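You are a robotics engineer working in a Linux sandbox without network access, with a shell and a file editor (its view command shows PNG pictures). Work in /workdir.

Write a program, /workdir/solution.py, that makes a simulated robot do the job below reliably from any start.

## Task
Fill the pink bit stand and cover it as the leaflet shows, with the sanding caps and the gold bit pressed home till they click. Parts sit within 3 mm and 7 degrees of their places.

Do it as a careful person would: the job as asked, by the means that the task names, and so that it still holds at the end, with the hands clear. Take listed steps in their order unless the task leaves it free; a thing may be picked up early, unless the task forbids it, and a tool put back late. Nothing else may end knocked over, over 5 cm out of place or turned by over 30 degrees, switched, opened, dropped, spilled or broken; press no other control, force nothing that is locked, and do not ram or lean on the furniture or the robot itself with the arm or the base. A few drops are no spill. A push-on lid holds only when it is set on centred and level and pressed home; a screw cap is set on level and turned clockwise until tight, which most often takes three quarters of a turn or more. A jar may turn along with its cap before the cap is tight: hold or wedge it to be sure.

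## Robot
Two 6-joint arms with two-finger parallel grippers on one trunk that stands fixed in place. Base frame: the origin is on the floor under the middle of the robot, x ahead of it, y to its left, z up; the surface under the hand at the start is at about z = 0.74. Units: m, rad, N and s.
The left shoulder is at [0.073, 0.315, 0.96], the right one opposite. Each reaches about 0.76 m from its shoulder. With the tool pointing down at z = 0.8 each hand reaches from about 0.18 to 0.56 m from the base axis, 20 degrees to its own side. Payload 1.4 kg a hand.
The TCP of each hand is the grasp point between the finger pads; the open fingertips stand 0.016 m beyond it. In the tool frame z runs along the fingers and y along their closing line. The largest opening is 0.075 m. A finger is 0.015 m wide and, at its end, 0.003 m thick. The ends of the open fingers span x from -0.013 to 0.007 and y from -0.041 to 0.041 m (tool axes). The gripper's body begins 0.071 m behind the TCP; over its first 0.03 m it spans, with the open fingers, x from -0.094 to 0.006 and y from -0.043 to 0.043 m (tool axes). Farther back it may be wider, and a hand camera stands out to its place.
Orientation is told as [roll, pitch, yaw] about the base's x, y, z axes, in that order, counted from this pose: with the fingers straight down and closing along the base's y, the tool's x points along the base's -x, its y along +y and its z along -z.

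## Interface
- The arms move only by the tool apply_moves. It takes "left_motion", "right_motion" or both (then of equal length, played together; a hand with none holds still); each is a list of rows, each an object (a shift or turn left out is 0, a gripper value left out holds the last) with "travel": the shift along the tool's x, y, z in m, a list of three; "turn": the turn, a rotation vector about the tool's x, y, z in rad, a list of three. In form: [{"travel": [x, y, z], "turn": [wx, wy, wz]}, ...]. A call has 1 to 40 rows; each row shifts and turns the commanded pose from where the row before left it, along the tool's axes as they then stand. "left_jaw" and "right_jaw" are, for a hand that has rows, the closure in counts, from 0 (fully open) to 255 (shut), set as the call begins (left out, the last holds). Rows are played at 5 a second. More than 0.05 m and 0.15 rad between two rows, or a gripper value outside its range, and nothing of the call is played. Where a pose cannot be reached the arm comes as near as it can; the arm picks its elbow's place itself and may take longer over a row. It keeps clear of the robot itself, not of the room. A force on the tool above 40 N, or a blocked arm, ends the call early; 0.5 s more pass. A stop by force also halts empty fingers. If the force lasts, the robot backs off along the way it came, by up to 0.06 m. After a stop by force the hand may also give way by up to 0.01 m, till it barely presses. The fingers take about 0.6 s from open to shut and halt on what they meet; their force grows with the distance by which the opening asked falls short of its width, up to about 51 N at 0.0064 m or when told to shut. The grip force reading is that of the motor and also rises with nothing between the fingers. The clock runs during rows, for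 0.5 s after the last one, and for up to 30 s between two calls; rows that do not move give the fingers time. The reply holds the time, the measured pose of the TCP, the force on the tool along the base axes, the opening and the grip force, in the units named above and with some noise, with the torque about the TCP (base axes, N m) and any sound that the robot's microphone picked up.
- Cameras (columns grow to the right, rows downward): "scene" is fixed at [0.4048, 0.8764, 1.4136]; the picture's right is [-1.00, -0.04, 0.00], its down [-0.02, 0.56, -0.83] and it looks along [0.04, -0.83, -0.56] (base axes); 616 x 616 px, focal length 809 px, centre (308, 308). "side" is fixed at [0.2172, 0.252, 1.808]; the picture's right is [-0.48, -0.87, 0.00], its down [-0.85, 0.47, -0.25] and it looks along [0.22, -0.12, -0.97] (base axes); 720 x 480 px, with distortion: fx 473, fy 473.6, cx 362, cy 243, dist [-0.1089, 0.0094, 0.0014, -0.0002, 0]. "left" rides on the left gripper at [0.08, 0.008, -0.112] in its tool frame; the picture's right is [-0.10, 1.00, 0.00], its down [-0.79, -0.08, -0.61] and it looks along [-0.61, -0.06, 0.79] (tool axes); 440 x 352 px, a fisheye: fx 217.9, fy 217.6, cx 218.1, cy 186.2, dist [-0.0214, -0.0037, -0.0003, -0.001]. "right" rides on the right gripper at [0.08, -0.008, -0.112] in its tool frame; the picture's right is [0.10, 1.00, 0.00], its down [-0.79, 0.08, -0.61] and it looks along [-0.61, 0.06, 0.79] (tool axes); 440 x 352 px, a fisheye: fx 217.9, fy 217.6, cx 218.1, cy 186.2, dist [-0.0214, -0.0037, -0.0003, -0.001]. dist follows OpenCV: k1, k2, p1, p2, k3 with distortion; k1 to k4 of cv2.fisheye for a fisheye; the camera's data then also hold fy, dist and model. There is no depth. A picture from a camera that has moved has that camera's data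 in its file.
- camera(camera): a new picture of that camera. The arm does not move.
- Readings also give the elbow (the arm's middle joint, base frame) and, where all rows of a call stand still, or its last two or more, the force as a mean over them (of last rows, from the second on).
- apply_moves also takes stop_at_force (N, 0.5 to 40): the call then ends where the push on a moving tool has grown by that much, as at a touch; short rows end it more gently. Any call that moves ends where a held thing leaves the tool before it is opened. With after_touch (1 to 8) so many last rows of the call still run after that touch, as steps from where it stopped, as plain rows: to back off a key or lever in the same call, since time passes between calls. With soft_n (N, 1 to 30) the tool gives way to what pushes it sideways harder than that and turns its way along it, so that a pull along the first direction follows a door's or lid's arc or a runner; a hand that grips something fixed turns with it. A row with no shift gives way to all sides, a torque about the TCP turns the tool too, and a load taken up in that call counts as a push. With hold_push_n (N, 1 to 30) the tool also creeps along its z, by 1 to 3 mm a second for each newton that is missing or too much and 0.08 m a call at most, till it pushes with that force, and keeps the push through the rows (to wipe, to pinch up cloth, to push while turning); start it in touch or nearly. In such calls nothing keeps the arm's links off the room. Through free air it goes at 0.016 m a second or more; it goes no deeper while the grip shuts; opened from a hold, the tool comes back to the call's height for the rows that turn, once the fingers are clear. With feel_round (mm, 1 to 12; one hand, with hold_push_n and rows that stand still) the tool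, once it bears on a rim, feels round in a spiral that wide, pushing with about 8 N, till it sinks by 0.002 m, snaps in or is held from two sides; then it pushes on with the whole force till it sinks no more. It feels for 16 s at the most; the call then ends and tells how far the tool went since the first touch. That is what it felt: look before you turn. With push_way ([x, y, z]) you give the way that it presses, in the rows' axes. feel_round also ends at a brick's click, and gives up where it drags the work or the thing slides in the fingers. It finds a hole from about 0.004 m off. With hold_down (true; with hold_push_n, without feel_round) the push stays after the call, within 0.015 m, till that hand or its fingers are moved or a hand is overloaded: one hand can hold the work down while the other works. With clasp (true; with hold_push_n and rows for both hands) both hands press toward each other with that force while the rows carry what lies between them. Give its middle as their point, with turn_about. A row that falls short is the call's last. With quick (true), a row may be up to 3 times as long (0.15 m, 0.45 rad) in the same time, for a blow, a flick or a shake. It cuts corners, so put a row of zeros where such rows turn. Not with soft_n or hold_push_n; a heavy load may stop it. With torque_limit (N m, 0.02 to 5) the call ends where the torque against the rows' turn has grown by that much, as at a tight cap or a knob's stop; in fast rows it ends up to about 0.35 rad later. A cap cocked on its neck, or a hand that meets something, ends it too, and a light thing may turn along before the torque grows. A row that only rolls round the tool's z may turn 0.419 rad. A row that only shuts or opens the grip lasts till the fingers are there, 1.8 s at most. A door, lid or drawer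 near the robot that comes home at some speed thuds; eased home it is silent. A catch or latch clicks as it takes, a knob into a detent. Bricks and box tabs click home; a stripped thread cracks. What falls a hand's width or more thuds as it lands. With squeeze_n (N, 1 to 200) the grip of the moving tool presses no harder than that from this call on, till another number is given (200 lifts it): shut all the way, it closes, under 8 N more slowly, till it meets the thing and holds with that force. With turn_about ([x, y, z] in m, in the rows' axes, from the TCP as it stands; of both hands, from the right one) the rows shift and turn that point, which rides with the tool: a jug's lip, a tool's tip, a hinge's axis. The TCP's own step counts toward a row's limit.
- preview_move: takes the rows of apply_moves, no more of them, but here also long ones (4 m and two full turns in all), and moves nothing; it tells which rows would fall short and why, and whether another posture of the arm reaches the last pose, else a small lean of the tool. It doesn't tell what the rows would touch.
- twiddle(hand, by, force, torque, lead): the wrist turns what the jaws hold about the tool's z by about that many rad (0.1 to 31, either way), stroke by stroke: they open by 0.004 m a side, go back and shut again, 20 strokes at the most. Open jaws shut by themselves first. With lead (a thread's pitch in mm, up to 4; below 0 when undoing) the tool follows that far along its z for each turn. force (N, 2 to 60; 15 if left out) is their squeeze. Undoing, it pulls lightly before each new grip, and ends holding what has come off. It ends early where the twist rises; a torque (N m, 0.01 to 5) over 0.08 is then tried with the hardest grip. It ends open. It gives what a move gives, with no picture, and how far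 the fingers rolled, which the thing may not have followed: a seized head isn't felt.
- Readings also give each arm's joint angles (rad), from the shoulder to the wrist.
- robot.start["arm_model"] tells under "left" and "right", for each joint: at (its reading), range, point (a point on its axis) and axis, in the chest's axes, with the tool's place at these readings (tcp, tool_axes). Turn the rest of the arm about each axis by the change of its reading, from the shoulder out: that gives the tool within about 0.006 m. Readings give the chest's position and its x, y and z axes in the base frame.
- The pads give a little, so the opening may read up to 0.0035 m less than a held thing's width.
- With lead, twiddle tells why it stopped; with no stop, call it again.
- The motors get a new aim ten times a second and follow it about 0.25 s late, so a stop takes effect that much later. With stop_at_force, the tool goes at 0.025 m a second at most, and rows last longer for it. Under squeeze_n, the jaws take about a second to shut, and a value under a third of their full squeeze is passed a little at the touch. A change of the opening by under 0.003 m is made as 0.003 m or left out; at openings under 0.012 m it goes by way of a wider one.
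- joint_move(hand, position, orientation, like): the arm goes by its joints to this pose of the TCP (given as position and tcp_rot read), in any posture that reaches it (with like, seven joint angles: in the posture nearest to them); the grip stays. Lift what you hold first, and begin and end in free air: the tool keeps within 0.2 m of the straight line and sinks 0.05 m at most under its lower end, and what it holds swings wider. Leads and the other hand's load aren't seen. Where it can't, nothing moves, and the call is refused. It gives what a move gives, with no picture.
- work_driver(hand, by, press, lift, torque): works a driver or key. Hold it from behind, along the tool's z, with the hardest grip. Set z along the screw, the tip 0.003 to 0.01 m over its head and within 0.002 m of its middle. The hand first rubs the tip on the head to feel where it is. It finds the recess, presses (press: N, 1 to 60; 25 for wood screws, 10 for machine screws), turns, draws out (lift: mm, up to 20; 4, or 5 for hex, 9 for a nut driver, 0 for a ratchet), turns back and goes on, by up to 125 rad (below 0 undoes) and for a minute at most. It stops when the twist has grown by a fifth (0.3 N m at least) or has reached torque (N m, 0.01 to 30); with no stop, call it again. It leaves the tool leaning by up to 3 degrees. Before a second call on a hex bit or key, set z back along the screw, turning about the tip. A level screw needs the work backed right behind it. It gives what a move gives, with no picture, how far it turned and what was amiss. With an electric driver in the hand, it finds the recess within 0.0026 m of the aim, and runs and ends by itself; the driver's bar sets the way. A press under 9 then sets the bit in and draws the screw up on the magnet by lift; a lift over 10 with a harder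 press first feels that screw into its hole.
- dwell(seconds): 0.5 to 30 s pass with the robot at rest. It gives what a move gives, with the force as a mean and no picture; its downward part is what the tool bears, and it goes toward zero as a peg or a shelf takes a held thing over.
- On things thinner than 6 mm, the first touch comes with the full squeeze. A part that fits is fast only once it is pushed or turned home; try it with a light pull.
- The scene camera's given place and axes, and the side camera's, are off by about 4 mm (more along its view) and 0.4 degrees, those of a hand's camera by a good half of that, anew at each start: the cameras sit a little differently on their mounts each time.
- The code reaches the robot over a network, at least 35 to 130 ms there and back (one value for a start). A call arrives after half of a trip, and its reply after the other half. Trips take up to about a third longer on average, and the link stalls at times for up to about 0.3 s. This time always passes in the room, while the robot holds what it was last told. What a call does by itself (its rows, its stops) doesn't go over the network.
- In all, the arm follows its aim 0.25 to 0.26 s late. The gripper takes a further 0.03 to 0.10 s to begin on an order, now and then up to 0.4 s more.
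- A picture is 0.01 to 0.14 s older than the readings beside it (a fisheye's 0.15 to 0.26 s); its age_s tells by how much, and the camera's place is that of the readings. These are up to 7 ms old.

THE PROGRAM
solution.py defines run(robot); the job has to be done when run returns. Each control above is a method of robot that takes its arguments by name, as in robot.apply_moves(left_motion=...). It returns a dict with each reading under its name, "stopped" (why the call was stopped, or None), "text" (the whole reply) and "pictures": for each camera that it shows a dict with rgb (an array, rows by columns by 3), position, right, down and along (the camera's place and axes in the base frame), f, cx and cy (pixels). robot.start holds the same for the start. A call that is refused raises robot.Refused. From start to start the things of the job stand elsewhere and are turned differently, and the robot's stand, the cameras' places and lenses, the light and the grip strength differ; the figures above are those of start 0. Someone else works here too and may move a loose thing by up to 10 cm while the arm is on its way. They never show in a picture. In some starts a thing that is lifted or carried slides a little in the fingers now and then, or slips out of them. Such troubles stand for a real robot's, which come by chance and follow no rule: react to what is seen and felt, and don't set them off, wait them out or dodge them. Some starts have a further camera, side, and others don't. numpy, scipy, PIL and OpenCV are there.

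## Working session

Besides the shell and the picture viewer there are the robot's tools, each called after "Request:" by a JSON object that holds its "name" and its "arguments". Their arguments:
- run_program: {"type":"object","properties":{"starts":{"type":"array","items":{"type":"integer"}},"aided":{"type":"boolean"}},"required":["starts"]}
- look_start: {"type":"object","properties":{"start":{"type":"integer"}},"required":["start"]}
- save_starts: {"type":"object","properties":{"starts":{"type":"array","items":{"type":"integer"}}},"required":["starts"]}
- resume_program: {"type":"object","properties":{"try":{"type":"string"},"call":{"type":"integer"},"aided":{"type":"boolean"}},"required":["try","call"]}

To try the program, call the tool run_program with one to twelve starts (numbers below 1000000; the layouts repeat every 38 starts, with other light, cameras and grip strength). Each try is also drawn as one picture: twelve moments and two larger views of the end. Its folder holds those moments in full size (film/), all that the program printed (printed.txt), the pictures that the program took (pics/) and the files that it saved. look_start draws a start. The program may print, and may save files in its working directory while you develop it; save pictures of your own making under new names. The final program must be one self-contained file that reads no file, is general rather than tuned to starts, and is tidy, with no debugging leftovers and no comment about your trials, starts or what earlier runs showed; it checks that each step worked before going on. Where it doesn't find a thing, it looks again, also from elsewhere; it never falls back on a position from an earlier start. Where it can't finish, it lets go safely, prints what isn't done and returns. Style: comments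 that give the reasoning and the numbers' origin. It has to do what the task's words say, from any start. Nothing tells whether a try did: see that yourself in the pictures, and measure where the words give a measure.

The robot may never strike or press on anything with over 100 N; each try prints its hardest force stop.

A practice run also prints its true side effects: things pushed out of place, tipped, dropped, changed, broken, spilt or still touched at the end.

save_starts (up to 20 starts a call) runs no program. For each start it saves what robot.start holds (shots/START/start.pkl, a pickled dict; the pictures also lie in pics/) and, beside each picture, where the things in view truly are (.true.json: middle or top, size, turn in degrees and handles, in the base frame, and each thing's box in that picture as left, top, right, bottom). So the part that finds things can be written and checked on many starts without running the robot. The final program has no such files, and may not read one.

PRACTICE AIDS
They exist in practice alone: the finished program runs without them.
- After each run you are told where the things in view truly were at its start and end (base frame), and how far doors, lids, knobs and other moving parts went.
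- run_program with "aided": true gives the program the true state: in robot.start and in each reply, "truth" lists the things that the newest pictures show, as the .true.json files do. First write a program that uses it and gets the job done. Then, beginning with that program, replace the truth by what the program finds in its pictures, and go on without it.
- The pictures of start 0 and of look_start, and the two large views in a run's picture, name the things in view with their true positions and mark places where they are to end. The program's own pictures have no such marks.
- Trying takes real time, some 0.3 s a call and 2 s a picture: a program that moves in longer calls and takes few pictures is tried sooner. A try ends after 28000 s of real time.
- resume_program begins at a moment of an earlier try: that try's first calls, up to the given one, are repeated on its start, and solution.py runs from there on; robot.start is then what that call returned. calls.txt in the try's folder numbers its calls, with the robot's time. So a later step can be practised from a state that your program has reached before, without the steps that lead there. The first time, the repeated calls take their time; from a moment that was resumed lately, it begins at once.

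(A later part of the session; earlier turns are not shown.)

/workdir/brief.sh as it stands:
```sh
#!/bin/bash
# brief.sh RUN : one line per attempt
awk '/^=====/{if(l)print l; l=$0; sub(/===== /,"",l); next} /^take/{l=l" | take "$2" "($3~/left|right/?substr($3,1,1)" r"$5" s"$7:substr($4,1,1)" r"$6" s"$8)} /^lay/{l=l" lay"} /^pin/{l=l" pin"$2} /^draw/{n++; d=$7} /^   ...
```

```bash
cd /workdir; cat src/k_job.py | sed -n 1,350p
```

```text
from j_scene import *


# ---------------------------------------------------------------- the job

SIZES = ("small", "medium", "large")
STEPS = [("orange", "blue", "green"), ("yellow", "pink", "white"), tuple(size + " mandrel" for size in SIZES),
         tuple(size + " cap" for size in SIZES), ("purple", "red"), ("cover",), ("handpiece", "gold")]
ATTEMPTS = 9                       # for each thing; laying it out to take it anew uses one up
PIN_RISK = 0.75                    # beyond this the tray is better not held down at all
COVER_SEAT = UP * STAND_BOXES[0].high[2]
CUP_FLOOR = np.array([*CUP[:2], STAND_BOXES[0].high[2]])
COLLET = CUP_FLOOR + UP * make_parts()["handpiece"].length


class Socket:
    """A place in the stand's frame for a part's foot. The foot meets it at the mouth, is surely in from
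    one depth on, is let go at another and comes to rest at a third. play scales the search for it."""

    def __init__(self, mouth, sure, let_go, rest, play=MM):
        self.mouth, self.sure, self.let_go, self.play = mouth, sure, let_go, play
        self.seat = frame(None, mouth - UP * rest)


class Job:
    def __init__(self, robot):
        self.rig = Rig(robot)
        self.scene = Scene(self.rig)
        self.tracker, self.parts = self.rig.tracker, self.scene.parts
        self.done, self.doubts = set(), []
        self.tried = {name: [] for step in STEPS for name in step}      # grasps, so that the next differs
        self.bias = dict.fromkeys(HANDS, np.array([-0.5 * MM, 0]))       # where holes have turned out to be
        self.collet = COLLET               # the handpiece's top, in the stand's frame
        self.part = self.grip = None       # what is held, and how
        self.pinning = self.unloaded = None        # the hand that holds the tray down, and its command before
        self.cover_seat = None             # the one of its two like places that the held cover is to take

    def stand(self):
        return self.tracker.body("stand")

    def socket(self, part):
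        """The holes have a cone from 1 mm over the block's top to 1 mm under it. A cap comes to rest on
        its mandrel's collar, and the mandrel tapers for its top 4 mm. The collet holds on to a shank that
        is some 4 mm in, so drawing that back would lift the handpiece; on its rim none seems 2 mm deep."""
        if part.name in HOLES:
            return Socket(HOLES[part.name] + UP * MM, 6.5 * MM, 11 * MM, HOLE_DEPTH + MM)
        if part.is_cap:
            mandrel = self.parts[part.name.replace("cap", "mandrel")]
            shaft = mandrel.length - mandrel.profile[0, 0]
            top = HOLES[mandrel.name] + UP * (mandrel.length - HOLE_DEPTH)
            return Socket(top, 6 * MM, min(shaft - 2.5 * MM, 12 * MM), shaft, 1.3 * MM)
        if part.name == "handpiece":
            depth = CUP[2] - CUP_FLOOR[2]
            return Socket(CUP, 30 * MM, depth - MM, depth, 1.6 * MM)
        return Socket(self.collet, 2.5 * MM, 11 * MM, HOLE_DEPTH, 1.8 * MM)

    def goal(self, part):
        """The part's frame when it is let go, and the loose things to keep clear of then."""
        socket = self.socket(part)
        below = self.parts.get(part.name.replace("cap", "mandrel"))
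        return self.stand() @ frame(None, socket.mouth - UP * socket.let_go), self.scene.loose(part, below)

    def onward(self, part):
        goal, loose = self.goal(part)
        return {hand: goal_risks(self.rig.arms[hand], part, goal, self.scene.fixed(), loose) for hand in HANDS}

    # ------------------------------------------------------------ taking and laying down

    def in_tray(self, part):
        """Whether a bit's foot is in the tray's block."""
        foot = carry(inverse(self.tracker.body("tray")), part.point(0))
        return bool(part.is_bit and part.axis[2] > 0.6 and TRAY_BOXES[1].distance(foot) < 0.5 * MM)

    def wedged(self, part):
        """Whether a bit sticks in the tray's block beside the holes, or has withstood a plain pull."""
        neck = carry(inverse(self.tracker.body("tray")), part.point(HOLE_DEPTH))
        return self.in_tray(part) and bool(norm((TRAY_HOLES - neck)[:, :2]).min() > 2 * MM or self.tried[part.name])

    def kin(self, part):
        """The parts that are still to be placed and differ from this one only by their size."""
        return [p for p in self.parts.values() if p.colour == part.colour and p.name not in self.scene.seats]

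    def plan(self, part, onward=None, ignored=()):
        """At a wedged bit the nearer hand pulls, as one at full stretch is too soft, and the other holds
        the tray down if there is room for it."""
        arms, fixed, loose = self.rig.arms, self.scene.fixed(), self.scene.loose(*ignored)
        near, far = sorted(HANDS, key=lambda hand: norm(part.centre - SHOULDER[hand]))
        wedged = self.wedged(part)

        def grasp(hand, loose):
            later = onward and onward[hand]
            return best_grasp(arms[hand], hand, part, later, fixed, loose, self.tried[part.name], wedged)

        plan = grasp(near, loose)
        if not wedged:
            in_reach = norm(part.centre - SHOULDER[far]) < 0.8
            return min(plan, grasp(far, loose) if in_reach else Plan(), key=lambda plan: plan.risk)
        pin = best_pin(arms[far], far, self.tracker.body("tray"), part, fixed, loose)
        if pin.risk < PIN_RISK:
            holder = arm_balls(arms[far], arms[far].angles(pin.pose)) + (0, 0, 0, 4 * MM)
            beside = grasp(near, Room([], [loose.balls, holder]))
            if pin.risk + beside.risk - plan.risk < PIN_RISK:
                beside.pin, plan = pin, beside
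        plan.wedged = True
        return plan

    def choose(self, part):
        """The least risky next move: take the part to its goal, lay it out, or lay out one that is in
        its way. Returns the part to take, the grasp, and whether it is for the goal."""
        direct = self.plan(part, self.onward(part))
        options = [(direct.risk, part, direct, True)]
        if direct.risk > 0.17 and (part.name != "handpiece" or part.axis[2] < 0.8):
            aside = self.plan(part)
            options.append((aside.risk + 0.1, part, aside, False))
        for other in self.parts.values():
            if (min(o[0] for o in options) > 0.3 and other is not part and other.centre is not None
                    and other.name not in self.scene.seats and norm(other.centre - part.centre) < 0.05):
                first = self.plan(other)
                options.append((first.risk + self.plan(part, None, [other]).risk + 0.1, other, first, False))
        DEV.log("options", [(round(o[0], 2), o[1].name, o[3]) for o in options])  #DEV
        risk, *choice = min(options, key=lambda option: option[0])
        if risk > 1:
            raise Setback("no way to take the " + part.name)
        return choice

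    def hold(self, part, grip):
        self.part, self.grip = part, grip
        self.scene.loads[grip.hand] = part.balls(grip.held)

    def drop(self):
        """The hand no longer has its load; it will be looked for from under the fingers on."""
        hand = self.grip.hand
        if self.part and self.part.centre is None:
            self.part.lose(np.r_[self.rig.pose(hand)[:2, 3], TABLE + 0.01])
        self.scene.loads[hand], self.part, self.grip = NO_LOAD, None, None

    def descend(self, hand, origin, goal):
        """Come down on a place from over it; the last stretch is short, so that it is straight. Returns
        by how much the place is missed."""
        for height, tries in ((0.012, 3), (0, 2)):
            self.rig.bring(hand, origin, goal + UP * height)
            miss = self.rig.settle(hand, origin, goal + UP * height, tries=tries)
        return norm(miss)

    def pin_tray(self, pin):
        rig, scene, tray = self.rig, self.scene, self.tracker.body("tray")
        scene.stow(OTHER[pin.hand])
        rig.travel(pin.hand, shifted(pin.pose, UP * 0.04), scene.room(), jaw=0)
        scene.look(pin.hand)
        if not alike(tray, self.tracker.body("tray")):
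            raise Setback("the tray is no longer where it was")
        self.descend(pin.hand, THUMB, carry(pin.pose, THUMB))
        self.pinning, self.unloaded = pin.hand, rig.aim[pin.hand]
        self.press(pin.hand, THUMB, 16, rig.clicks, step=5 * MM)

    def unpin(self):
        """The hand that holds the tray leaves last, as it lies under the other."""
        hand, self.pinning = self.pinning, None
        if hand:
            self.scene.stow(OTHER[hand])
            self.rig.ease(hand, self.unloaded)
            self.rig.rise(hand, 0.04)

    def draw_out(self, hand):
        """A wedged shank withstands a jerk, in which the head only slides in the fingers, but it yields to
        a steady pull of 10 N by some 0.1 mm a second. The hand's camera tells how far the tray comes along;
        the first 2 mm of that are the arm's flexing. A tray that is not held down lifts at about 3 N.
        The head may creep in the fingers all the same, so the bit counts as free only when the hand has
        drawn the lengths of both head and hole, and the tray is seen to stay behind."""
        rig, tray = self.rig, self.tracker.body("tray")
        start, spot, lift = carry(rig.pose(hand), PINCH), None, 0
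        pace = max(2.5 / len(self.tried[self.part.name]), 0.9) * MM        # each new try is more patient
        for _ in range(220):
            seen = self.scene.sight_tray(hand, tray)
            if seen is not None:
                tray, spot = seen, carry(inverse(seen), start) if spot is None else spot
                lift = (carry(tray, spot) - start)[2]
            drawn = (carry(rig.pose(hand), PINCH) - start)[2] - lift
            DEV.draw(self, lift, drawn, tray)  #DEV
            if seen is not None and drawn > 40 * MM:
                return
            if seen is None and (drawn > 60 * MM or not self.pinning):
                raise Setback("the tray is out of sight")
            allowed = min((7 if self.pinning else 3.5) * MM - lift, (rig.push(hand) + 13) * 0.5 * MM)
            if allowed < 1.5 * MM and drawn > HOLE_DEPTH + 10 * MM:        # the head has crept too far
                break
            rig.move(hand, UP * np.clip(allowed, -2 * MM, pace), hold=38)
            self.still_held()
        raise Setback("the pull does not free the " + self.part.name)

    def lift_out(self, hand, step):
        """Even a bit that stands straight in its hole may jam in it and take the tray along. The camera
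        tells the tray's height to 2 mm."""
        tray = self.tracker.body("tray")
        spot = carry(inverse(tray), carry(self.rig.pose(hand), PINCH))
        self.rig.move(hand, step, 0.01)
        seen = self.scene.sight_tray(hand, tray)
        DEV.log("   tray lift", None if seen is None else (carry(seen, spot) - carry(tray, spot)) / MM)  #DEV
        if seen is None or (carry(seen, spot) - carry(tray, spot))[2] > 7 * MM:
            raise Setback("the tray comes along")

    def take(self, part, plan):
        rig, scene, hand, height = self.rig, self.scene, plan.hand, way_down(part)[-1]
        DEV.plan("take", part, plan)  #DEV
        self.tried[part.name].append(plan.pose)
        scene.stow(OTHER[hand])
        if plan.pin: DEV.log("pin", plan.pin.risk, (carry(plan.pin.pose, THUMB) - part.centre) / MM, plan.pin.pose[:3, 2])  #DEV
        if plan.pin:
            self.pin_tray(plan.pin)
        rig.travel(hand, shifted(plan.pose, UP * height), scene.room(), jaw=plan.opening)
        shift = scene.recheck(part, hand)
        miss = self.descend(hand, PINCH, carry(plan.pose, PINCH) + shift)
        DEV.log("miss", (carry(plan.pose, PINCH) + shift - carry(rig.pose(hand), PINCH)) / MM, "push", rig.push(hand))  #DEV
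        DEV.snap(hand, "down", scene)  #DEV
        self.tracker.loosen("tray", TOUCHED * (6 if plan.wedged else 1))
        if miss > 4 * MM:                      # in free air it is under 2.5 mm
            raise Setback("the fingers do not get round the " + part.name)
        width = rig.grasp(hand, GENTLE if part.is_cap else FIRM)
        DEV.log("width", width / MM, "planned", round(plan.width / MM, 1))  #DEV
        # It may be another size than it was taken for, or have turned in the fingers. The pads give by 2 mm.
        sizes = np.ravel([(plan.width, 2 * p.radius, 2 * p.collar, p.length) for p in self.kin(part)])
        fitting = np.abs(width - sizes + 0.2 * MM).min() < 2 * MM or part.is_bit and width < plan.width
        if rig.empty(hand) or not fitting:
            scene.ghosts.append(part.centre)
            rig.jaws(hand, max(plan.opening, width + LET_GO))
            raise Setback("the fingers did not close on the " + part.name)
        in_tray = self.in_tray(part)
        step = 0.6 * height * (part.axis if not part.is_cap and part.axis[2] > 0.8 else UP)      # out of its hole
        part.lose(part.centre)
        self.hold(part, plan)
        if not in_tray:
            rig.move(hand, step, 0.01)
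        elif not (attempt(self.draw_out, hand) if plan.wedged else attempt(self.lift_out, hand, step)):
            self.let_go()
            raise Setback("the " + part.name + " has to be taken anew")
        rig.rise(hand, 0.55 * height)
        self.unpin()
        self.still_held()

    def still_held(self):
        if self.rig.empty(self.grip.hand):
            raise Setback("it slipped out of the fingers")

    def lay_out(self):
        """Put the held part on the bare end of the table, pointing the way that suits its goal."""
        rig, scene, part, grip = self.rig, self.scene, self.part, self.grip
        later = {hand: risks[SLANTS.searchsorted(54 * DEG)] for hand, risks in self.onward(part).items()}
        marks = np.array([self.tracker.body(name)[:3, 3] for name in ("tray", "stand")])
        plan, lying = best_lay(rig.arms, grip, part, later, scene.fixed(), scene.loose(), marks)
        DEV.plan("lay", part, plan)  #DEV
        if lying is None:
            raise Setback("nowhere to lay the " + part.name)
        scene.stow(OTHER[grip.hand])
        rig.travel(grip.hand, shifted(plan.pose, UP * 0.035), scene.room(), scene.loads[grip.hand])
        scene.look(grip.hand)
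        self.descend(grip.hand, PINCH, carry(plan.pose, PINCH))
        rig.jaws(grip.hand, max(plan.opening, rig.opening(grip.hand) + LET_GO))
        rig.rise(grip.hand, 0.045)
        rig.shut(grip.hand, FIRM)
        if not rig.empty(grip.hand):
            raise Setback("the " + part.name + " has stayed between the fingers")
        part.put(lying)
        self.tried[part.name].clear()
        self.drop()

    def measure(self):
        """Show the held part to the other hand. It may turn out to be another size than it was taken for."""
        rig, scene, grip, hand = self.rig, self.scene, self.grip, self.grip.hand
        scene.stow(OTHER[hand])
        width = rig.opening(hand) + MM
        kin = [p for p in self.kin(self.part) if p.radius - 0.6 * MM < width / 2 < max(p.radius, p.collar) + MM]
        for showing, looking in gauge_poses(rig.arms, hand, Room(scene.boxes(), [scene.balls()])):
            rig.travel(hand, showing, scene.room(), scene.loads[hand])
            rig.travel(OTHER[hand], looking, scene.room(), jaw=0.004)
            picture = rig.picture(OTHER[hand])
            scene.stow(OTHER[hand])
            self.still_held()
            view = side_view(picture, rig.pose(hand), width)
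            if not view: DEV.save(picture, "nofingers", width=width, hand=hand)  #DEV
            fits = [(*gauge(view, part, grip.held), part) for part in kin or [self.part] if view]
            share, held, part = max(fits, key=lambda f: f[0] + 0.05 * (f[2] is self.part), default=(0, None, None))
            DEV.gauge(view, fits, grip, width)  #DEV
            if share > 0.5:
                break
        if share <= 0.5:
            raise Setback("how the " + self.part.name + " is held is not to be seen")
        if part is not self.part:
            self.part.centre, self.part.axis = part.centre, part.axis
            part.lose(None)
        grip.held, grip.width, part.gauged = held, width, True
        self.hold(part, grip)

    # ------------------------------------------------------------ putting in

    def sink(self, hand, origin, level, depths):
        """Lower a point of the tool to depths under a level, stage by stage, until it is stopped: it then
        lags behind the command, by about a millimetre for 2.5 N. Returns the depth reached and the lag."""
        rig = self.rig
        free, asked = rig.push(hand), level - carry(rig.pose(hand), origin)[2]
        for depth in depths:
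            rig.move(hand, -UP * (depth - asked), 0.004)
            asked, reached = depth, level - carry(rig.pose(hand), origin)[2]
            if asked - reached > (1.3 * MM if rig.push(hand) > free + 4.5 else 4 * MM):
                break
        return reached, asked - reached

    def watch_goal(self):
        """A picture of the holding hand; returns whether it tells where the goal is. The handpiece
        leans anew whenever it is touched, so its collet is sighted itself."""
        view = self.scene.look(self.grip.hand, self.scene.marks)
        if self.part.name != "gold":
            return bool(view.marks)
        found = find_collet([view], carry(self.stand(), self.collet), 6 * MM)
        if found is not None:
            self.collet = carry(inverse(self.stand()), found)
        return found is not None

    def thread(self, pokes=12):
        """Feel for a hole with the held part's foot. Each poke that is stopped speaks against the ground
        it touched, and the next goes where the hole is then likeliest. Returns whether it went in.
        The gold bit may also pass beside the handpiece, so it is pressed on until it meets the hole's floor."""
        rig, hand, foot = self.rig, self.grip.hand, self.grip.held[:3, 3]
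        gold, play, clicks = self.part.name == "gold", self.socket(self.part).play, rig.clicks
        ahead = unit((rig.pose(hand)[:3, 2] - rig.pose(hand)[:3, 0]) * (1, 1, 0))
        axes = np.array([ahead, cross(UP, ahead)])
        steps = np.arange(-5, 5.1, 0.25)
        spots = grid(steps, steps, 0)[..., :2]
        chance = np.exp(-np.sum((spots / (1.1, 0.9)) ** 2, -1) / 2) + 0.04 * np.exp(-np.sum(spots ** 2, -1) / 12)
        spots = self.bias[hand] + spots * play
        for poke in range(pokes):
            if poke % 3 == 0 or gold:
                self.watch_goal()
            socket = self.socket(self.part)
            mouth = carry(self.stand(), socket.mouth)
            spot = spots.reshape(-1, 2)[ndimage.gaussian_filter(chance, 2).argmax()]
            rig.bring(hand, foot, mouth + spot @ axes + UP * 3.5 * MM)
            rig.settle(hand, foot, mouth + spot @ axes + UP * 2.5 * MM, 0.5 * play, 3)
            start, unloaded = axes @ (carry(rig.pose(hand), foot) - mouth), rig.aim[hand]
            stages = np.linspace(3 * MM, socket.let_go, int(socket.let_go / (2.8 * MM)) + 1)
            depth, lag = self.sink(hand, foot, mouth[2], stages)
            self.tracker.loosen("stand", TOUCHED / 2)
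            end = axes @ (carry(rig.pose(hand), foot) - mouth)
            DEV.log("poke", spot / MM, start / MM, end / MM, "depth", round(depth / MM, 1), "lag", round(lag / MM, 1), "push", rig.push(hand), DEV.truth(self.part, self, carry(rig.pose(hand), foot)))  #DEV
            self.still_held()
            sunk = depth > socket.sure
            if sunk and (not gold or self.press(hand, foot, 30, clicks, HOLE_DEPTH + 3 * MM - depth)):
                self.bias[hand] = self.bias[hand] + 0.3 * (end - self.bias[hand]) * (MM / play) ** 2
                return True
            for touched in (start, end):       # what passes the handpiece's top is 7 mm from its middle
                reach = 4 * MM if sunk else 0.65 * play
```

```bash
cd /workdir; cat src/k_job.py | sed -n 350,670p
```

```text
                reach = 4 * MM if sunk else 0.65 * play
                chance *= 1 - 0.7 * np.exp(-np.sum(((spots - touched) / reach) ** 2, -1) / 2)
            rig.ease(hand, shifted(unloaded, UP * 4.5 * MM))
        return False

    def press(self, hand, origin, most, clicks, way=12 * MM, step=2.2 * MM):
        """Push straight down until more than so many clicks have been heard or the force is reached. The
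        soft arm would slide outward under the load, so each step also takes back the drift. Returns
        whether the tool met anything within that way; it may seem to sink by 0.6 mm more for each newton."""
        rig = self.rig
        spot = carry(rig.pose(hand), origin)
        for _ in range(45):
            moved = carry(rig.pose(hand), origin) - spot
            if rig.clicks > clicks or rig.push(hand) > most or norm(moved[:2]) > 6 * MM:
                break
            if -moved[2] > way + 0.6 * MM * max(rig.push(hand), 0):
                return False
            rig.move(hand, -0.9 * moved * (1, 1, 0) - UP * step)
            DEV.log("  press", (carry(rig.pose(hand), origin) - spot) / MM, rig.push(hand), rig.clicks - clicks)  #DEV
        return True

    def thumb(self, hand, top, most, clicks):
        """Press on a point with the shut fingertips, as upright as the arm can hold them there."""
        rig, scene = self.rig, self.scene
        azimuth, tilt = (a.ravel() for a in np.meshgrid(bearing(hand, top) + np.arange(-90, 91, 15) * DEG, SLANTS))
        poses = placed(tool_axes(azimuth, tilt), top, THUMB)
        under = Room([], [scene.balls()[norm((scene.balls()[:, :3] - top)[:, :2]) > 6 * MM]])
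        risks = pose_risks(rig.arms[hand], poses, 0, scene.fixed(), under, (0, 0.02)) + 0.15 * tilt ** 2
        rig.travel(hand, shifted(poses[risks.argmin()], UP * 0.02), scene.room(), jaw=0)
        before = self.stand()
        scene.look(hand, scene.marks)
        top = carry(self.stand() @ inverse(before), top)
        rig.bring(hand, THUMB, top + UP * 4 * MM)
        rig.settle(hand, THUMB, top + UP * 2.5 * MM)
        unloaded = rig.aim[hand]
        self.press(hand, THUMB, most, clicks)
        rig.ease(hand, unloaded)
        rig.rise(hand, 0.03)

    def over_goal(self):
        """Carry the held part to just over its goal. The stand is looked at first from where nothing in
        it can be hit, as it may have been moved."""
        rig, scene, part, grip, hand = self.rig, self.scene, self.part, self.grip, self.grip.hand
        for _ in range(3):
            stand, (goal, loose) = self.stand(), self.goal(part)
            poses, risks = goal_plan(rig.arms[hand], goal, grip.held, grip.width, scene.fixed(), loose, way_down(part))
            DEV.log("goal risk", risks.min().round(2), "slant", round(slant_of(grip.held) / DEG))  #DEV
            if risks.min() > 0.4:
                raise Setback("the " + part.name + " cannot be put in as it is held")
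            over = shifted(poses[risks.argmin()], UP * (self.socket(part).let_go + 0.04))
            rig.travel(hand, over, scene.room(), scene.loads[hand])
            self.still_held()
            if not self.watch_goal():
                scene.find_landmark("stand", OTHER[hand])
                scene.stow(OTHER[hand])
            if alike(stand, self.stand()):
                return rig.bring(hand, grip.held[:3, 3], carry(self.stand(), self.socket(part).mouth) + UP * 0.012)
        raise Setback("the stand does not stay put")

    def put_in(self):
        """Take the held part to its place and let it go there. If it does not go in, it may have moved
        in the fingers, so it is measured again. The handpiece mirrors the room and cannot be measured."""
        rig, hand = self.rig, self.grip.hand
        for _ in range(2):
            if self.part.name != "handpiece":
                self.measure()
            part, grip = self.part, self.grip
            self.over_goal()
            if self.thread():
                rig.jaws(hand, grip.width + LET_GO)
                part.put(self.stand() @ self.socket(part).seat)
                self.drop()
                rig.rise(hand, way_down(part)[-1])
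                return part
            DEV.log("again")  #DEV
            rig.rise(hand, way_down(part)[-1] + 0.015)
        raise Setback("the " + self.part.name + " did not go in")

    def confirm(self, part, hand, clicks):
        """See that a part sits in its place, and press it home if it has to click or is stuck high."""
        scene, seat = self.scene, self.socket(part).seat
        if part.name == "handpiece":
            scene.seats[part.name] = seat
            return self.find_top(hand)
        within = 4 * MM
        if part.name == "gold":                    # it leans to and fro with the handpiece
            seat, within = frame(None, (*CUP[:2], seat[2, 3])), 11 * MM
        must_click = part.is_cap or part.name == "gold"
        for most in (22, 34, 34, 0):
            scans = (scene.scan(part.centre, count, CLOSE, scene.marks, hand, 45 * DEG) for count in (2, 4))
            errors = (scene.seat_error(part, seat, views, within) for views in scans)
            error = next((error for error in errors if error is not None), None)
            if error is None:
                raise Setback("the " + part.name + " is not in its place")
            home = self.rig.clicks > clicks if must_click else error[2] < 2.5 * MM
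            if home or not most:
                break
            top = carry(self.stand() @ seat, UP * part.length) + error * (1 if part.name == "gold" else (0.5, 0.5, 1))
            self.thumb(hand, top, most if must_click else 8, clicks)
        scene.seats[part.name] = seat
        if not home:
            self.doubts.append("the " + part.name + " is in its place, but not surely home")

    def find_top(self, hand):
        """The handpiece has some play in its cup, so its collet has to be looked for."""
        top = self.scene.locate_collet("stand", COLLET, hand)
        if top is None:
            self.done.discard("handpiece")
            del self.scene.seats["handpiece"]
            raise Setback("the handpiece is not to be seen in its cup")
        self.collet = carry(inverse(self.stand()), top)

    def install(self, part):
        """One attempt to get a part into its place."""
        if part.name == "handpiece":
            self.scene.locate_handpiece()
        else:
            self.scene.locate(part)
        part, plan, for_goal = self.choose(part)
        if part.name == "gold" and for_goal:
            self.find_top(plan.hand)
        self.take(part, plan)
        if not for_goal:
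            return self.lay_out()
        clicks = self.rig.clicks
        part = self.put_in()
        self.confirm(part, plan.hand, clicks)
        self.done.add(part.name)

    # ------------------------------------------------------------ the cover

    def take_cover(self):
        """Take it by the knob, in a way that also suits one of its two like turns on the stand."""
        rig, scene = self.rig, self.scene
        scene.find_landmark("cover")
        scene.scan(carry(self.tracker.body("cover"), UP * 0.04), 2, (0.2, 0.23), list(LANDMARKS))
        cover, lifts = self.tracker.body("cover"), (0, 0.01, 0.03, 0.12)
        DEV.cover("found", self)  #DEV
        azimuth, tilt, height = (a.ravel() for a in np.meshgrid(SPINS, SLANTS, np.arange(66, 73, 1.5) * MM))
        held = inverse_all(placed(tool_axes(azimuth, tilt), height[:, None] * UP, (0.001, 0, 0.01)))
        own = Room([COVER_BOX]).clearance(inverse_all(held), 0.04)
        keep = (own > 1.5 * MM) & (own < 3.2 * MM)
        held, poses, fixed = held[keep], cover @ inverse_all(held[keep]), scene.fixed("cover")
        options = []
        for hand in HANDS:
            first = pose_risks(rig.arms[hand], poses, 0.04, fixed, scene.loose(), lifts) + 0.1 * tilt[keep] ** 2
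            for turn in (0, np.pi):
                seat = frame(rot(UP * turn), COVER_SEAT)
                goals = self.stand() @ seat @ inverse_all(held)
                risks = first + pose_risks(rig.arms[hand], goals, 0.03, fixed, scene.loose(), (0, 0.08))
                risks += 0.02 * norm(rig.arms[hand].angles(goals, 1) - rig.arms[hand].angles(poses, 1))
                i = risks.argmin()
                options.append((Plan(risks[i], hand, poses[i], 0.04, held[i], 0.018), seat))
        plan, seat = min(options, key=lambda option: option[0].risk)
        DEV.log("cover plan", plan.hand, round(plan.risk, 2), plan.pose[:3, 2].round(2).tolist(), "y in cover", plan.held[1, :3].round(2).tolist())  #DEV
        if plan.risk > 1:
            raise Setback("no way to take the cover")
        scene.stow(OTHER[plan.hand])
        rig.travel(plan.hand, shifted(plan.pose, UP * 0.04), scene.room(), jaw=plan.opening)
        view = scene.look(plan.hand, list(LANDMARKS))
        if "cover" not in view.marks or gap(cover, self.tracker.body("cover"))[0] > 0.01:
            raise Setback("the cover is no longer where it was")
        DEV.cover("hover", self)  #DEV
        self.descend(plan.hand, PINCH, carry(self.tracker.body("cover") @ inverse(plan.held), PINCH))
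        if abs(rig.grasp(plan.hand, FIRM) - 0.017) > 3 * MM:
            rig.jaws(plan.hand, plan.opening)
            raise Setback("the fingers did not close on the cover's knob")
        self.grip = plan
        rims = np.concatenate([box_balls(Box(COVER_BOX.low, (*COVER_BOX.high[:2], z)), 0.012) for z in (0, 0.059)])
        scene.loads[plan.hand] = moved_balls(plan.held, rims)
        self.cover_seat = seat
        rig.move(plan.hand, UP * 0.02, 0.008)

    def watch_cover(self, both):
        """Measure how the cover is held and where it is, in the same pictures as the stand."""
        grip, hand = self.grip, self.grip.hand
        self.still_held()
        self.tracker.place("cover", self.rig.pose(hand) @ grip.held, IN_HAND)
        views = [self.scene.look(hand, ("stand", "cover"))]
        if both:
            middle = carry(self.tracker.body("cover"), UP * 0.02)
            views += self.scene.scan(middle, 1, (0.2, 0.23, 0.26), ("stand", "cover"), OTHER[hand], 45 * DEG)
        DEV.cover("watch " + str([v.marks for v in views]), self)  #DEV
        grip.held = inverse(self.rig.pose(hand)) @ self.tracker.body("cover")

    def cover_error(self, seat):
        """How far the cover's lower corners are from their places, at the most: (sideways, up)."""
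        corners = COVER_BOX.corners()[::2]
        off = carry(self.tracker.body("cover"), corners) - carry(self.stand() @ seat, corners)
        return norm(off[:, :2]).max(), off[:, 2].max()

    def put_cover(self):
        rig, scene = self.rig, self.scene
        if not self.grip:
            self.take_cover()
        grip, hand, seat, drop = self.grip, self.grip.hand, self.cover_seat, STAND_TOP - COVER_SEAT[2]

        def over(height, aside=0):
            return self.stand() @ frame(None, (0, aside, height)) @ seat @ inverse(grip.held)

        rig.rise(hand, max(TABLE + 0.19 - rig.pose(hand)[2, 3], 0.01))
        self.watch_cover(False)
        rig.travel(hand, over(0.08), scene.room("cover"), scene.loads[hand])
        self.watch_cover(False)
        rig.align(hand, over(0.06), grip.held[:3, 3])
        self.watch_cover(False)
        # Pictures tell least well how it is rolled about its length, so further tries go to the sides.
        for aside in np.array([0, 0, 1.3, -1.3, 2.4, -2.4]) * MM:
            rig.align(hand, over(drop + 5 * MM, aside), grip.held[:3, 3])
            self.watch_cover(True)
            rig.align(hand, over(drop + 2.5 * MM, aside), grip.held[:3, 3])
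            depth, lag = self.sink(hand, grip.held[:3, 3], TABLE + STAND_TOP, np.array([3, 6, 9, 13]) * MM)
            self.watch_cover(True)
            DEV.log("cover depth", depth / MM, lag / MM, np.array(self.cover_error(seat)) / MM)  #DEV
            if self.cover_error(seat)[1] < 8 * MM:         # it is round the block, and can only fall home
                break
            rig.move(hand, UP * (depth + lag + 6 * MM))
        rig.jaws(hand, grip.opening)
        self.drop()
        rig.rise(hand, 0.04)
        if not any(self.cover_sits(seat, hand) for _ in range(2)):
            raise Setback("the cover does not sit")
        scene.marks += ("cover",)
        self.done.add("cover")

    def cover_sits(self, seat, hand):
        self.tracker.place("cover", self.tracker.body("cover"), IN_HAND)
        views = self.scene.scan(carry(self.stand(), UP * 0.03), 3, (0.2, 0.23), ("stand", "cover"), hand)
        DEV.cover("end " + str([v.marks for v in views]) + str(np.array(self.cover_error(seat)) / MM), self)  #DEV
        return max(self.cover_error(seat)) < 3.5 * MM and any("cover" in view.marks for view in views)

    # ------------------------------------------------------------ the whole

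    def tray_astray(self):
        """Whether the tray is out of place by over 70 % of the 5 cm and 30 degrees that are allowed."""
        distance, turn = gap(self.tracker.body("tray"), self.scene.tray_home)
        return distance > 0.035 or turn > 21 * DEG

    def push_tray(self):
        """Pulling at wedged bits may have shifted the tray. It is too wide to grip, so it is pushed back."""
        rig, scene = self.rig, self.scene
        scene.find_landmark("tray")
        tray, room = self.tracker.body("tray"), Room(scene.fixed("tray").boxes, [scene.balls()])
        plan, stroke = min((best_push(rig.arms[hand], hand, tray, scene.tray_home, room) for hand in HANDS),
                           key=lambda option: option[0].risk)
        DEV.log("push", plan.hand, round(plan.risk, 2), twist(inverse(tray) @ scene.tray_home) * (1000, 1000, 1000, 57, 57, 57), carry(inverse(tray) @ plan.pose, THUMB) / MM, stroke / MM, plan.pose[:3, 2])  #DEV
        if plan.risk > 1:
            raise Setback("no way to push the tray back")
        hand, start = plan.hand, carry(plan.pose, THUMB)
        scene.stow(OTHER[hand])
        rig.travel(hand, shifted(plan.pose, UP * 0.04), scene.room(), jaw=0)
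        self.descend(hand, THUMB, start)
        rig.bring(hand, THUMB, start + stroke, 0.008)
        DEV.log("pushed", (carry(rig.pose(hand), THUMB) - start) / MM, rig.reply[hand + "_contact_force"])  #DEV
        rig.move(hand, -0.012 * unit(stroke))
        rig.rise(hand, 0.05)
        scene.sight_tray(hand, shifted(tray, stroke - RUN_UP * unit(stroke)))
        scene.find_landmark("tray")

    def get_clear(self):
        """After a setback: raise the hands, and lay down a part that is still held."""
        rig = self.rig
        if self.grip and rig.empty(self.grip.hand):
            self.drop()
        for hand in HANDS:
            if rig.pose(hand)[2, 3] < TABLE + 0.1 and hand != self.pinning:
                rig.rise(hand, 0.04)
        self.unpin()
        if self.part:
            self.lay_out()

    def let_go(self):
        """The last resort: lower what is held until it rests on something, and open."""
        if self.grip:
            hand, level = self.grip.hand, self.rig.pose(self.grip.hand)[2, 3]
            if not self.rig.empty(hand):
                depths = np.arange(4 * MM, max(level - TABLE - TIP, 8 * MM), 4 * MM)
                attempt(self.sink, hand, np.zeros(3), level, depths)
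            self.rig.jaws(hand, max(self.grip.opening, self.rig.opening(hand) + LET_GO))
            self.drop()
            self.rig.rise(hand, 0.06)

    def ready(self, name):
        """A cap needs its mandrel, and the gold bit the handpiece."""
        needs = "handpiece" if name == "gold" else name.replace("cap", "mandrel")
        return name not in self.done and (needs == name or needs in self.done)

    def hardship(self, name):
        """Upright parts go first, and those not yet found last: taking one away may bare another."""
        part = self.parts.get(name)
        return 1 if part is None or part.centre is None else 0.5 * (part.axis[2] < 0.8)

    def work(self):
        if not persist(self.scene.survey):
            return
        for step in STEPS:
            spent = dict.fromkeys(step, 0)
            while todo := [name for name in step if self.ready(name) and spent[name] < ATTEMPTS]:
                name = min(todo, key=lambda name: spent[name] // 2 + self.hardship(name))
                spent[name] += 1
                DEV.log("=====", name, spent[name], "t", self.rig.reply["time_s"])  #DEV
                worked = attempt(self.put_cover) if name == "cover" else attempt(self.install, self.parts[name])
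                if not worked and not persist(self.get_clear):
                    persist(self.let_go)
            persist(self.let_go)
        for _ in range(10):
            if self.tray_astray() and not attempt(self.push_tray):
                persist(self.get_clear)
        if self.tray_astray():
            self.doubts.append("the tray is out of its place")


def run(robot):
    job = Job(robot)
    DEV.job = job  #DEV
    job.work()
    for hand in HANDS:
        persist(job.scene.stow, hand)
    missing = [name for step in STEPS for name in step if name not in job.done]
    print("Not done: " + ", ".join(missing + job.doubts) if missing or job.doubts else "All is in its place.")
```

```bash
cd /workdir; cat src/b_arm.py; sed -n 1,130p src/a_base.py
```

```text
from a_base import *


# ---------------------------------------------------------------- the arms
# Lengths and ranges are those of robot.start["arm_model"]. Both arms are built alike: a turn about
# the upright, three pitch joints, a yaw joint and a roll, whose axis passes 44 mm beside the TCP.

SHOULDER = {"left": np.array([0.06, 0.3, 0.96]), "right": np.array([0.06, -0.3, 0.96])}
UPPER_ARM, FOREARM, FOREARM_RISE, WRIST, HAND, HAND_OFFSET = 0.264, 0.245, 0.06, 0.074, 0.1663, 0.044
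JOINT_AXES = (2, 1, 1, 1, 2, 0)
ELBOW_KINK = np.arctan2(FOREARM_RISE, FOREARM)
LOW_LIMIT = np.array([-2.0, -1.536, ELBOW_KINK + 0.2 - np.pi / 2, -1.536, -1.536, -2.06])
HIGH_LIMIT = np.array([2.0, 1.75, 1.48, 1.536, 1.536, 2.06])       # any lower, the upper arm would meet the plinth


def spin(axis, angles):
    """Frames turned about one of their own axes, for an array of angles."""
    M = np.zeros(np.shape(angles) + (4, 4))
    a, b = (axis + 1) % 3, (axis + 2) % 3
    M[..., axis, axis] = M[..., 3, 3] = 1
    M[..., a, a] = M[..., b, b] = np.cos(angles)
    M[..., b, a] = np.sin(angles)
    M[..., a, b] = -M[..., b, a]
    return M


def twist_slopes(M, point):
    """Shift of a point and turn (world axes) for each of the six small motions of frame M."""
    R = M[:3, :3]
    return np.block([[R, cross(R.T, point - M[:3, 3]).T], [np.zeros((3, 3)), R]])


class Arm:
    """Kinematics of one arm, as its motors read it and as it truly is. The difference is a small
    motion ahead of each joint, one at the TCP and one at the camera's mount."""

    def __init__(self, hand):
        self.shoulder = SHOULDER[hand]
        steps = (self.shoulder, (0.02, 0, 0), (0, 0, UPPER_ARM), (FOREARM, 0, FOREARM_RISE), (WRIST, 0, 0), (0, 0, 0))
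        self.links = [frame(None, p) for p in steps] + [frame(rot(EY * np.pi / 2), (HAND, 0, -HAND_OFFSET))]
        self.mount = np.eye(4)             # the camera in the tool's frame, as it is given
        self.set_errors(np.zeros(48))

    def set_errors(self, x):
        small = [nudge(v) for v in x.reshape(8, 6)]
        self.true_links = [link @ e for link, e in zip(self.links, small)]
        self.true_mount = self.mount @ small[7]

    def chain(self, q, links):
        """The frames ahead of the six joints, then the tool's. q may hold many postures."""
        frames = [links[0]]
        for i, axis in enumerate(JOINT_AXES):
            frames.append(frames[-1] @ spin(axis, q[..., i]) @ links[i + 1])
        return frames

    def read_pose(self, q):
        return self.chain(q, self.links)[-1]

    def pose(self, q):
        return self.chain(q, self.true_links)[-1]

    def read_angles(self, M):
        """The posture (elbow up) in which the motors read the pose M."""
        x, z = M[..., :3, 0], M[..., :3, 2]
        w = M[..., :3, 3] - HAND * z - HAND_OFFSET * x - self.shoulder
        base = np.arctan2(w[..., 1], w[..., 0])
        R = spin(2, -base)[..., :3, :3] @ M[..., :3, :3]
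        pitch = np.arctan2(-R[..., 2, 2], R[..., 0, 2])
        yaw = np.arcsin(np.clip(R[..., 1, 2], -1, 1))
        R = (spin(2, -yaw) @ spin(1, -pitch))[..., :3, :3] @ R
        roll = np.arctan2(R[..., 1, 0], -R[..., 2, 0])
        out = np.hypot(w[..., 0], w[..., 1]) - 0.02 - WRIST * np.cos(pitch)
        up = w[..., 2] + WRIST * np.sin(pitch)
        fore = np.hypot(FOREARM, FOREARM_RISE)
        bend = np.arccos(np.clip((out * out + up * up - UPPER_ARM ** 2 - fore ** 2) / (2 * UPPER_ARM * fore), -1, 1))
        lean = np.arctan2(out, up) - np.arctan2(fore * np.sin(bend), UPPER_ARM + fore * np.cos(bend))
        elbow = bend + ELBOW_KINK - np.pi / 2
        return np.stack([base, lean, elbow, pitch - lean - elbow, yaw, roll], -1)

    def angles(self, M, passes=4):
        """The posture in which the tool truly has the pose M; each pass gains a digit."""
        q = self.read_angles(M)
        for _ in range(passes):
            q = self.read_angles(self.read_pose(q) @ np.linalg.inv(self.pose(q)) @ M)
        return q


def leeway(q):
    """Least distance of a posture from the joints' limits; negative if it is out of reach."""
    return np.minimum(q - LOW_LIMIT, HIGH_LIMIT - q).min(-1)


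def limited(q, present):
    """Postures held within the limits. A joint that has sagged beyond its own is not jerked back. What
    the elbow cannot stretch is shared by its neighbours, so that the hand falls short and does not dip."""
    low, high = np.minimum(LOW_LIMIT + 0.01, present), np.maximum(HIGH_LIMIT - 0.01, present)
    return np.clip(q + np.maximum(low[2] - q[..., 2:3], 0) * (0, -0.5, 1, -0.5, 0, 0), low, high)


def reading_pose(reply, hand):
    roll, pitch, yaw = reply[hand + "_tcp_rot"]
    return frame(rot(UP * yaw) @ rot(EY * pitch) @ rot(EX * roll) @ DOWN_POSE, reply[hand + "_position"])


# ---------------------------------------------------------------- the shape of a hand
# From the robot's data and from pictures that one hand took of the other. A finger is a wedge:
# straight on the camera's side, flaring on the other, and thicker toward its root.

TIP, FINGER_EDGE, WIDE_OPEN = 0.016, 0.0065, 0.075
FINGER_Z = np.array([-0.071, -0.052, -0.046, -0.033, -0.012, 0.004, TIP])
FINGER_FLARE = np.array([-0.094, -0.094, -0.072, -0.050, -0.030, -0.016, -0.003])
FINGER_THICK = np.array([0.030, 0.027, 0.023, 0.0165, 0.0075, 0.0046, 0.0025])
HAND_BOXES = [Box((-0.094, -0.050, -0.100), (0.007, 0.050, -0.062)),      # body
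              Box((-0.076, -0.032, -0.200), (-0.012, 0.032, -0.100)),     # motor and roll joint
              Box((-0.012, -0.010, -0.130), (0.070, 0.010, -0.112)),      # camera's boom
              Box((0.070, -0.020, -0.137), (0.102, 0.020, -0.103))]       # camera
# A rougher cover of the same, to keep the two arms apart: x, y, z and radius.
HAND_BALLS = np.array([(-3, 0, 0, 20), (-15, 0, -28, 35), (-15, 25, -70, 42), (-15, -25, -70, 42), (-70, 25, -72, 42),
                       (-70, -25, -72, 42), (-44, 0, -125, 48), (-44, 0, -170, 50), (30, 0, -121, 25),
                       (86, 0, -120, 31)]) * MM


def within_pad(p):
    """How far points (tool frame) lie inside the fingers' side view; 0.7 is the cosine of the flare."""
    x, z = p[..., 0], p[..., 2]
    return np.minimum(np.minimum(FINGER_EDGE - x, TIP - z), 0.7 * (x - np.interp(z, FINGER_Z, FINGER_FLARE)))


def finger_distance(p, opening):
    """Signed distance of points (tool frame) from the nearer finger."""
    y, z = np.abs(p[..., 1]) - opening / 2, p[..., 2]
    a = np.maximum(-within_pad(p), FINGER_Z[0] - z)
    b = np.maximum(-y, 0.95 * (y - np.interp(z, FINGER_Z, FINGER_THICK)))
    return np.hypot(np.maximum(a, 0), np.maximum(b, 0)) + np.minimum(np.maximum(a, b), 0)


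def hand_distance(p, opening):
    d = finger_distance(p, opening)
    behind = p[..., 2] < -0.02
    d[behind] = np.min([d[behind]] + [box.distance(p[behind]) for box in HAND_BOXES], 0)
    return d


def shut_hand():
    """Points on the edges of a shut hand, dense at the fingertips, and how each moves as it opens."""
    rows = []
    for z in (TIP, 0.012, 0.007, 0.001, -0.005, -0.012, -0.022, -0.033, -0.046, -0.052):
        flare, thick = np.interp(z, FINGER_Z, FINGER_FLARE), np.interp(z, FINGER_Z, FINGER_THICK)
        rows += [(x, side * y, z, side / 2) for x in np.linspace(flare, FINGER_EDGE, 3)
                 for y in (0, thick) for side in (-1, 1)]
    for box in HAND_BOXES:
        xs, ys, zs = np.linspace(box.low, box.high, 3).T
        rows += [(x, y, z, 0) for x in xs for y in ys for z in zs]
    rows = np.array(rows)
    return rows[:, :3], rows[:, 3:] * EY


SHUT_HAND, HAND_SPREAD = shut_hand()


def hand_points(opening):
    return SHUT_HAND + np.asarray(opening)[..., None, None] * HAND_SPREAD
"""Fill the bit stand as the leaflet shows, cover it, and fit the gold bit into the handpiece in its cup.

The leaflet's steps are kept in their order: three polishers, three felt bits, three mandrels, their three
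caps, two brushes, the cover, the handpiece, the gold bit. Each part is found in the hands' pictures, taken,
shown to the other hand to see how it is held, felt into its place, and then looked at there. A step that
fails raises Setback; the hands then get clear, and the part is looked for afresh.

Lengths are in metres, angles in radians and forces in newtons. Poses are 4 x 4 frames.
"""
import copy

import cv2
import numpy as np
from scipy import ndimage
from scipy.optimize import linear_sum_assignment

MM = 0.001
DEG = np.pi / 180
TABLE = 0.74                       # height of the table top; the world frame is tied to it
EX, EY, UP = np.eye(3)
HANDS = ("left", "right")
OTHER = {"left": "right", "right": "left"}
DOWN_POSE = np.diag([-1.0, 1.0, -1.0])   # tool axes when roll, pitch and yaw read zero
RANDOM = np.random.default_rng(0)


# ---------------------------------------------------------------- geometry

def unit(v):
    v = np.asarray(v, float)
    return v / np.maximum(np.linalg.norm(v, axis=-1, keepdims=True), 1e-12)


def norm(v):
    return np.linalg.norm(v, axis=-1)


def cross(a, b):
    """np.cross without its overhead, which dominates on arrays as small as these."""
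    a, b = np.asarray(a, float), np.asarray(b, float)
    return a[..., [1, 2, 0]] * b[..., [2, 0, 1]] - a[..., [2, 0, 1]] * b[..., [1, 2, 0]]


def rot(v):
    return cv2.Rodrigues(np.array(v, float))[0]


def rotvec(R):
    v = 0.5 * np.array([R[2, 1] - R[1, 2], R[0, 2] - R[2, 0], R[1, 0] - R[0, 1]])
    s, c = np.sqrt(v @ v), 0.5 * (R[0, 0] + R[1, 1] + R[2, 2] - 1)
    if c < -0.99:
        return cv2.Rodrigues(np.ascontiguousarray(R))[0].ravel()
    return v * (np.arctan2(s, c) / s) if s > 1e-12 else v


def angle(a, b):
    return np.arctan2(norm(cross(a, b)), np.sum(np.multiply(a, b), -1))


def across(axis):
    """Two unit vectors square to an axis and to each other."""
    u = unit(cross(axis, EX if abs(axis[0]) < 0.8 else EY))
    return u, cross(axis, u)


def frame(R=None, p=(0, 0, 0)):
    M = np.eye(4)
    if R is not None:
        M[:3, :3] = R
    M[:3, 3] = p
    return M


def flat_frame(x, y, yaw):
    """Frame of a thing that stands on the table."""
    return frame(rot(UP * yaw), (x, y, TABLE))


def inverse(M):
    return frame(M[:3, :3].T, -M[:3, :3].T @ M[:3, 3])


def carry(M, points):
    return np.asarray(points, float) @ M[:3, :3].T + M[:3, 3]


def shifted(M, d):
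    return frame(M[:3, :3], M[:3, 3] + d)


def nudge(v):
    """Small motion from six numbers: shift, then rotation vector."""
    return frame(rot(v[3:]), v[:3])


def twist(M):
    """The six numbers of a small motion."""
    return np.r_[M[:3, 3], rotvec(M[:3, :3])]


def blend(A, B, t):
    turn = rotvec(A[:3, :3].T @ B[:3, :3])
    return frame(A[:3, :3] @ rot(turn * t), A[:3, 3] + (B[:3, 3] - A[:3, 3]) * t)


def gap(A, B):
    """Distance and angle between two poses."""
    return norm(A[:3, 3] - B[:3, 3]), norm(rotvec(A[:3, :3].T @ B[:3, :3]))


def alike(A, B):
    """Whether two frames differ by no more than a landmark's do from picture to picture."""
    distance, turn = gap(A, B)
    return distance < 6 * MM and turn < 4 * DEG


def circle(n):
    a = (np.arange(n) + 0.5) * 2 * np.pi / n
    return np.stack([np.cos(a), np.sin(a), 0 * a], 1)


def grid(xs, ys, z):
    return np.stack(np.broadcast_arrays(np.asarray(xs)[:, None], np.asarray(ys)[None, :], z), -1)


class Box:
    """A box given by two corners in a frame of its own."""

    def __init__(self, low, high, colour=None, M=np.eye(4)):
        self.low, self.high = np.array(low, float), np.array(high, float)
```

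```bash
cd /workdir; ./brief.sh 055_start2011 | head -30; grep -n "aim off\|<<\|SETBACK" runs/055_start2011/log.txt | head -50; grep -c "aim off" runs/05[45]*/log.txt runs/048*/log.txt
```

```text
blue 1 t 87.8 | take blue l r0.01 s0 pin0.32 SLIP draw6:4.7 !left arm stopped: stopped in row 12 (left ha !blue has to be taken anew
orange 1 t 220.3 | take orange l r0.21 s-102 lay
blue 2 t 308.4 | take blue l r0.01 s0 pin0.29 SLIP draw14:23.9 !left arm stopped: stopped in row 12 (left ha !blue has to be taken anew
orange 2 t 504.4 | take orange l r0.06 s53 p seat
green 1 t 618.3 | take green l r0.09 s60 p p seat
blue 3 t 694.0 | take blue l r0.02 s11 pin0.31 !blue is no longer where it was
blue 4 t 758.5 | take blue l r0.04 s7 pin0.35 SLIP draw1:-0.0 !left arm stopped: stopped in row 25 (left ha !blue has to be taken anew
blue 5 t 884.7 | take blue l r0.18 s-26 pin0.43 !blue is no longer where it was
blue 6 t 992.6 | take blue l r0.05 s-97 !fingers did not close on the blue
blue 7 t 1070.6 | take blue l r0.07 s23 SLIP !left arm stopped: stopped in row 4 (left han
blue 8 t 1447.2 | take blue l r0.07 s-3 SLIP !left arm stopped: stopped in row 5 (left han !fingers did not close on the blue
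blue 9 t 1543.1 | take blue l r0.08 s-17 pin0.29 !tray is no longer where it was
pink 1 t 1578.7 | take pink l r0.01 s-2 p p p p p p p seat
white 1 t 1732.6 | take white l r0.01 s15 p p seat
yellow 1 t 1801.8 | take yellow l r0.03 s90 lay
yellow 2 t 1844.9 | take yellow l r0.06 s55 p seat
small mandrel 1 t 1919.3 | take small l r0.02 s1 p p p p p seat
medium mandrel 1 t 2007.0 | take medium l r0.01 s4 p p p seat
large mandrel 1 t 2081.0 | take large l r0.05 s-124 lay
large mandrel 2 t 2134.9 | take large l r0.06 s55 p seat
small cap 1 t 2208.7 | take small l r0.05 s-101 lay
small cap 2 t 2257.9 | take small l r0.12 s53 p seat CLICK seat
medium cap 1 t 2350.0 | take medium l r0.11 s114 lay
medium cap 2 t 2403.4 | take medium l r0.07 s55 p seat CLICK seat
large cap 1 t 2503.0 | take large l r0.05 s54 p seat CLICK seat
red 1 t 2603.4 | take red l r0.01 s0 p seat
purple 1 t 2672.6 | take purple l r0.10 s64 p seat
cover 1 t 2778.2
handpiece 1 t 2861.5 | take handpiece r r0.01 s28 p
gold 1 t 2929.6 | take gold l r0.01 s25 p p CLICK seat
87:   << 92 ['stopped in row 12 (left hand): the held thing left the tool; the commanded pose is now the measured one'] stopped in row 12 (left hand): the held thing left the tool; the commanded pose is now the measured one
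88:!!!!! SETBACK the left arm stopped: stopped in row 12 (left hand): the held thing left the tool; the commanded pose is now the measured one
89:!!!!! SETBACK the blue has to be taken anew
206:   << 213 ['stopped in row 12 (left hand): the held thing left the tool; the commanded pose is now the measured one'] stopped in row 12 (left hand): the held thing left the tool; the commanded pose is now the measured one
207:!!!!! SETBACK the left arm stopped: stopped in row 12 (left hand): the held thing left the tool; the commanded pose is now the measured one
208:!!!!! SETBACK the blue has to be taken anew
241:  aim off right 26 3.7
265:  aim off right 27 3.5
284:  aim off right 27 3.5
310:!!!!! SETBACK the blue is no longer where it was
337:  aim off right 28 3.6
367:   << 422 ['stopped in row 25 (left hand): the held thing left the tool; the commanded pose is now the measured one'] stopped in row 25 (left hand): the held thing left the tool; the commanded pose is now the measured one
368:!!!!! SETBACK the left arm stopped: stopped in row 25 (left hand): the held thing left the tool; the commanded pose is now the measured one
369:!!!!! SETBACK the blue has to be taken anew
396:  aim off right 22 2.5
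415:!!!!! SETBACK the blue is no longer where it was
445:!!!!! SETBACK the fingers did not close on the blue
517:  aim off right 21 2.3
554:   << 685 ['stopped in row 4 (left hand): the held thing left the tool; the commanded pose is now the measured one'] stopped in row 4 (left hand): the held thing left the tool; the commanded pose is now the measured one
555:!!!!! SETBACK the left arm stopped: stopped in row 4 (left hand): the held thing left the tool; the commanded pose is now the measured one
593:   << 726 ['stopped in row 5 (left hand): the held thing left the tool; the commanded pose is now the measured one'] stopped in row 5 (left hand): the held thing left the tool; the commanded pose is now the measured one
594:!!!!! SETBACK the left arm stopped: stopped in row 5 (left hand): the held thing left the tool; the commanded pose is now the measured one
597:!!!!! SETBACK the fingers did not close on the blue
610:!!!!! SETBACK the tray is no longer where it was
870:   << 1216 ['heard: snap'] None
921:   << 1301 ['heard: snap'] None
954:   << 1358 ['heard: snap'] None
1103:   << 1618 ['heard: snap'] None
runs/054_start11/log.txt:0
runs/054_start32/log.txt:0
runs/055_start2000/log.txt:0
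runs/055_start2001/log.txt:0
runs/055_start2002/log.txt:0
runs/055_start2003/log.txt:0
runs/055_start2004/log.txt:0
runs/055_start2005/log.txt:0
runs/055_start2006/log.txt:0
runs/055_start2007/log.txt:3
runs/055_start2008/log.txt:0
runs/055_start2009/log.txt:0
runs/055_start2010/log.txt:0
runs/055_start2011/log.txt:6
runs/048_start1140/log.txt:0
runs/048_start1142/log.txt:0
runs/048_start1143/log.txt:0
runs/048_start1144/log.txt:0
runs/048_start1145/log.txt:0
runs/048_start1146/log.txt:0
runs/048_start1150/log.txt:1
runs/048_start1152/log.txt:17
runs/048_start1153/log.txt:0
runs/048_start1154/log.txt:0
runs/048_start1160/log.txt:1
runs/048_start1161/log.txt:0
```

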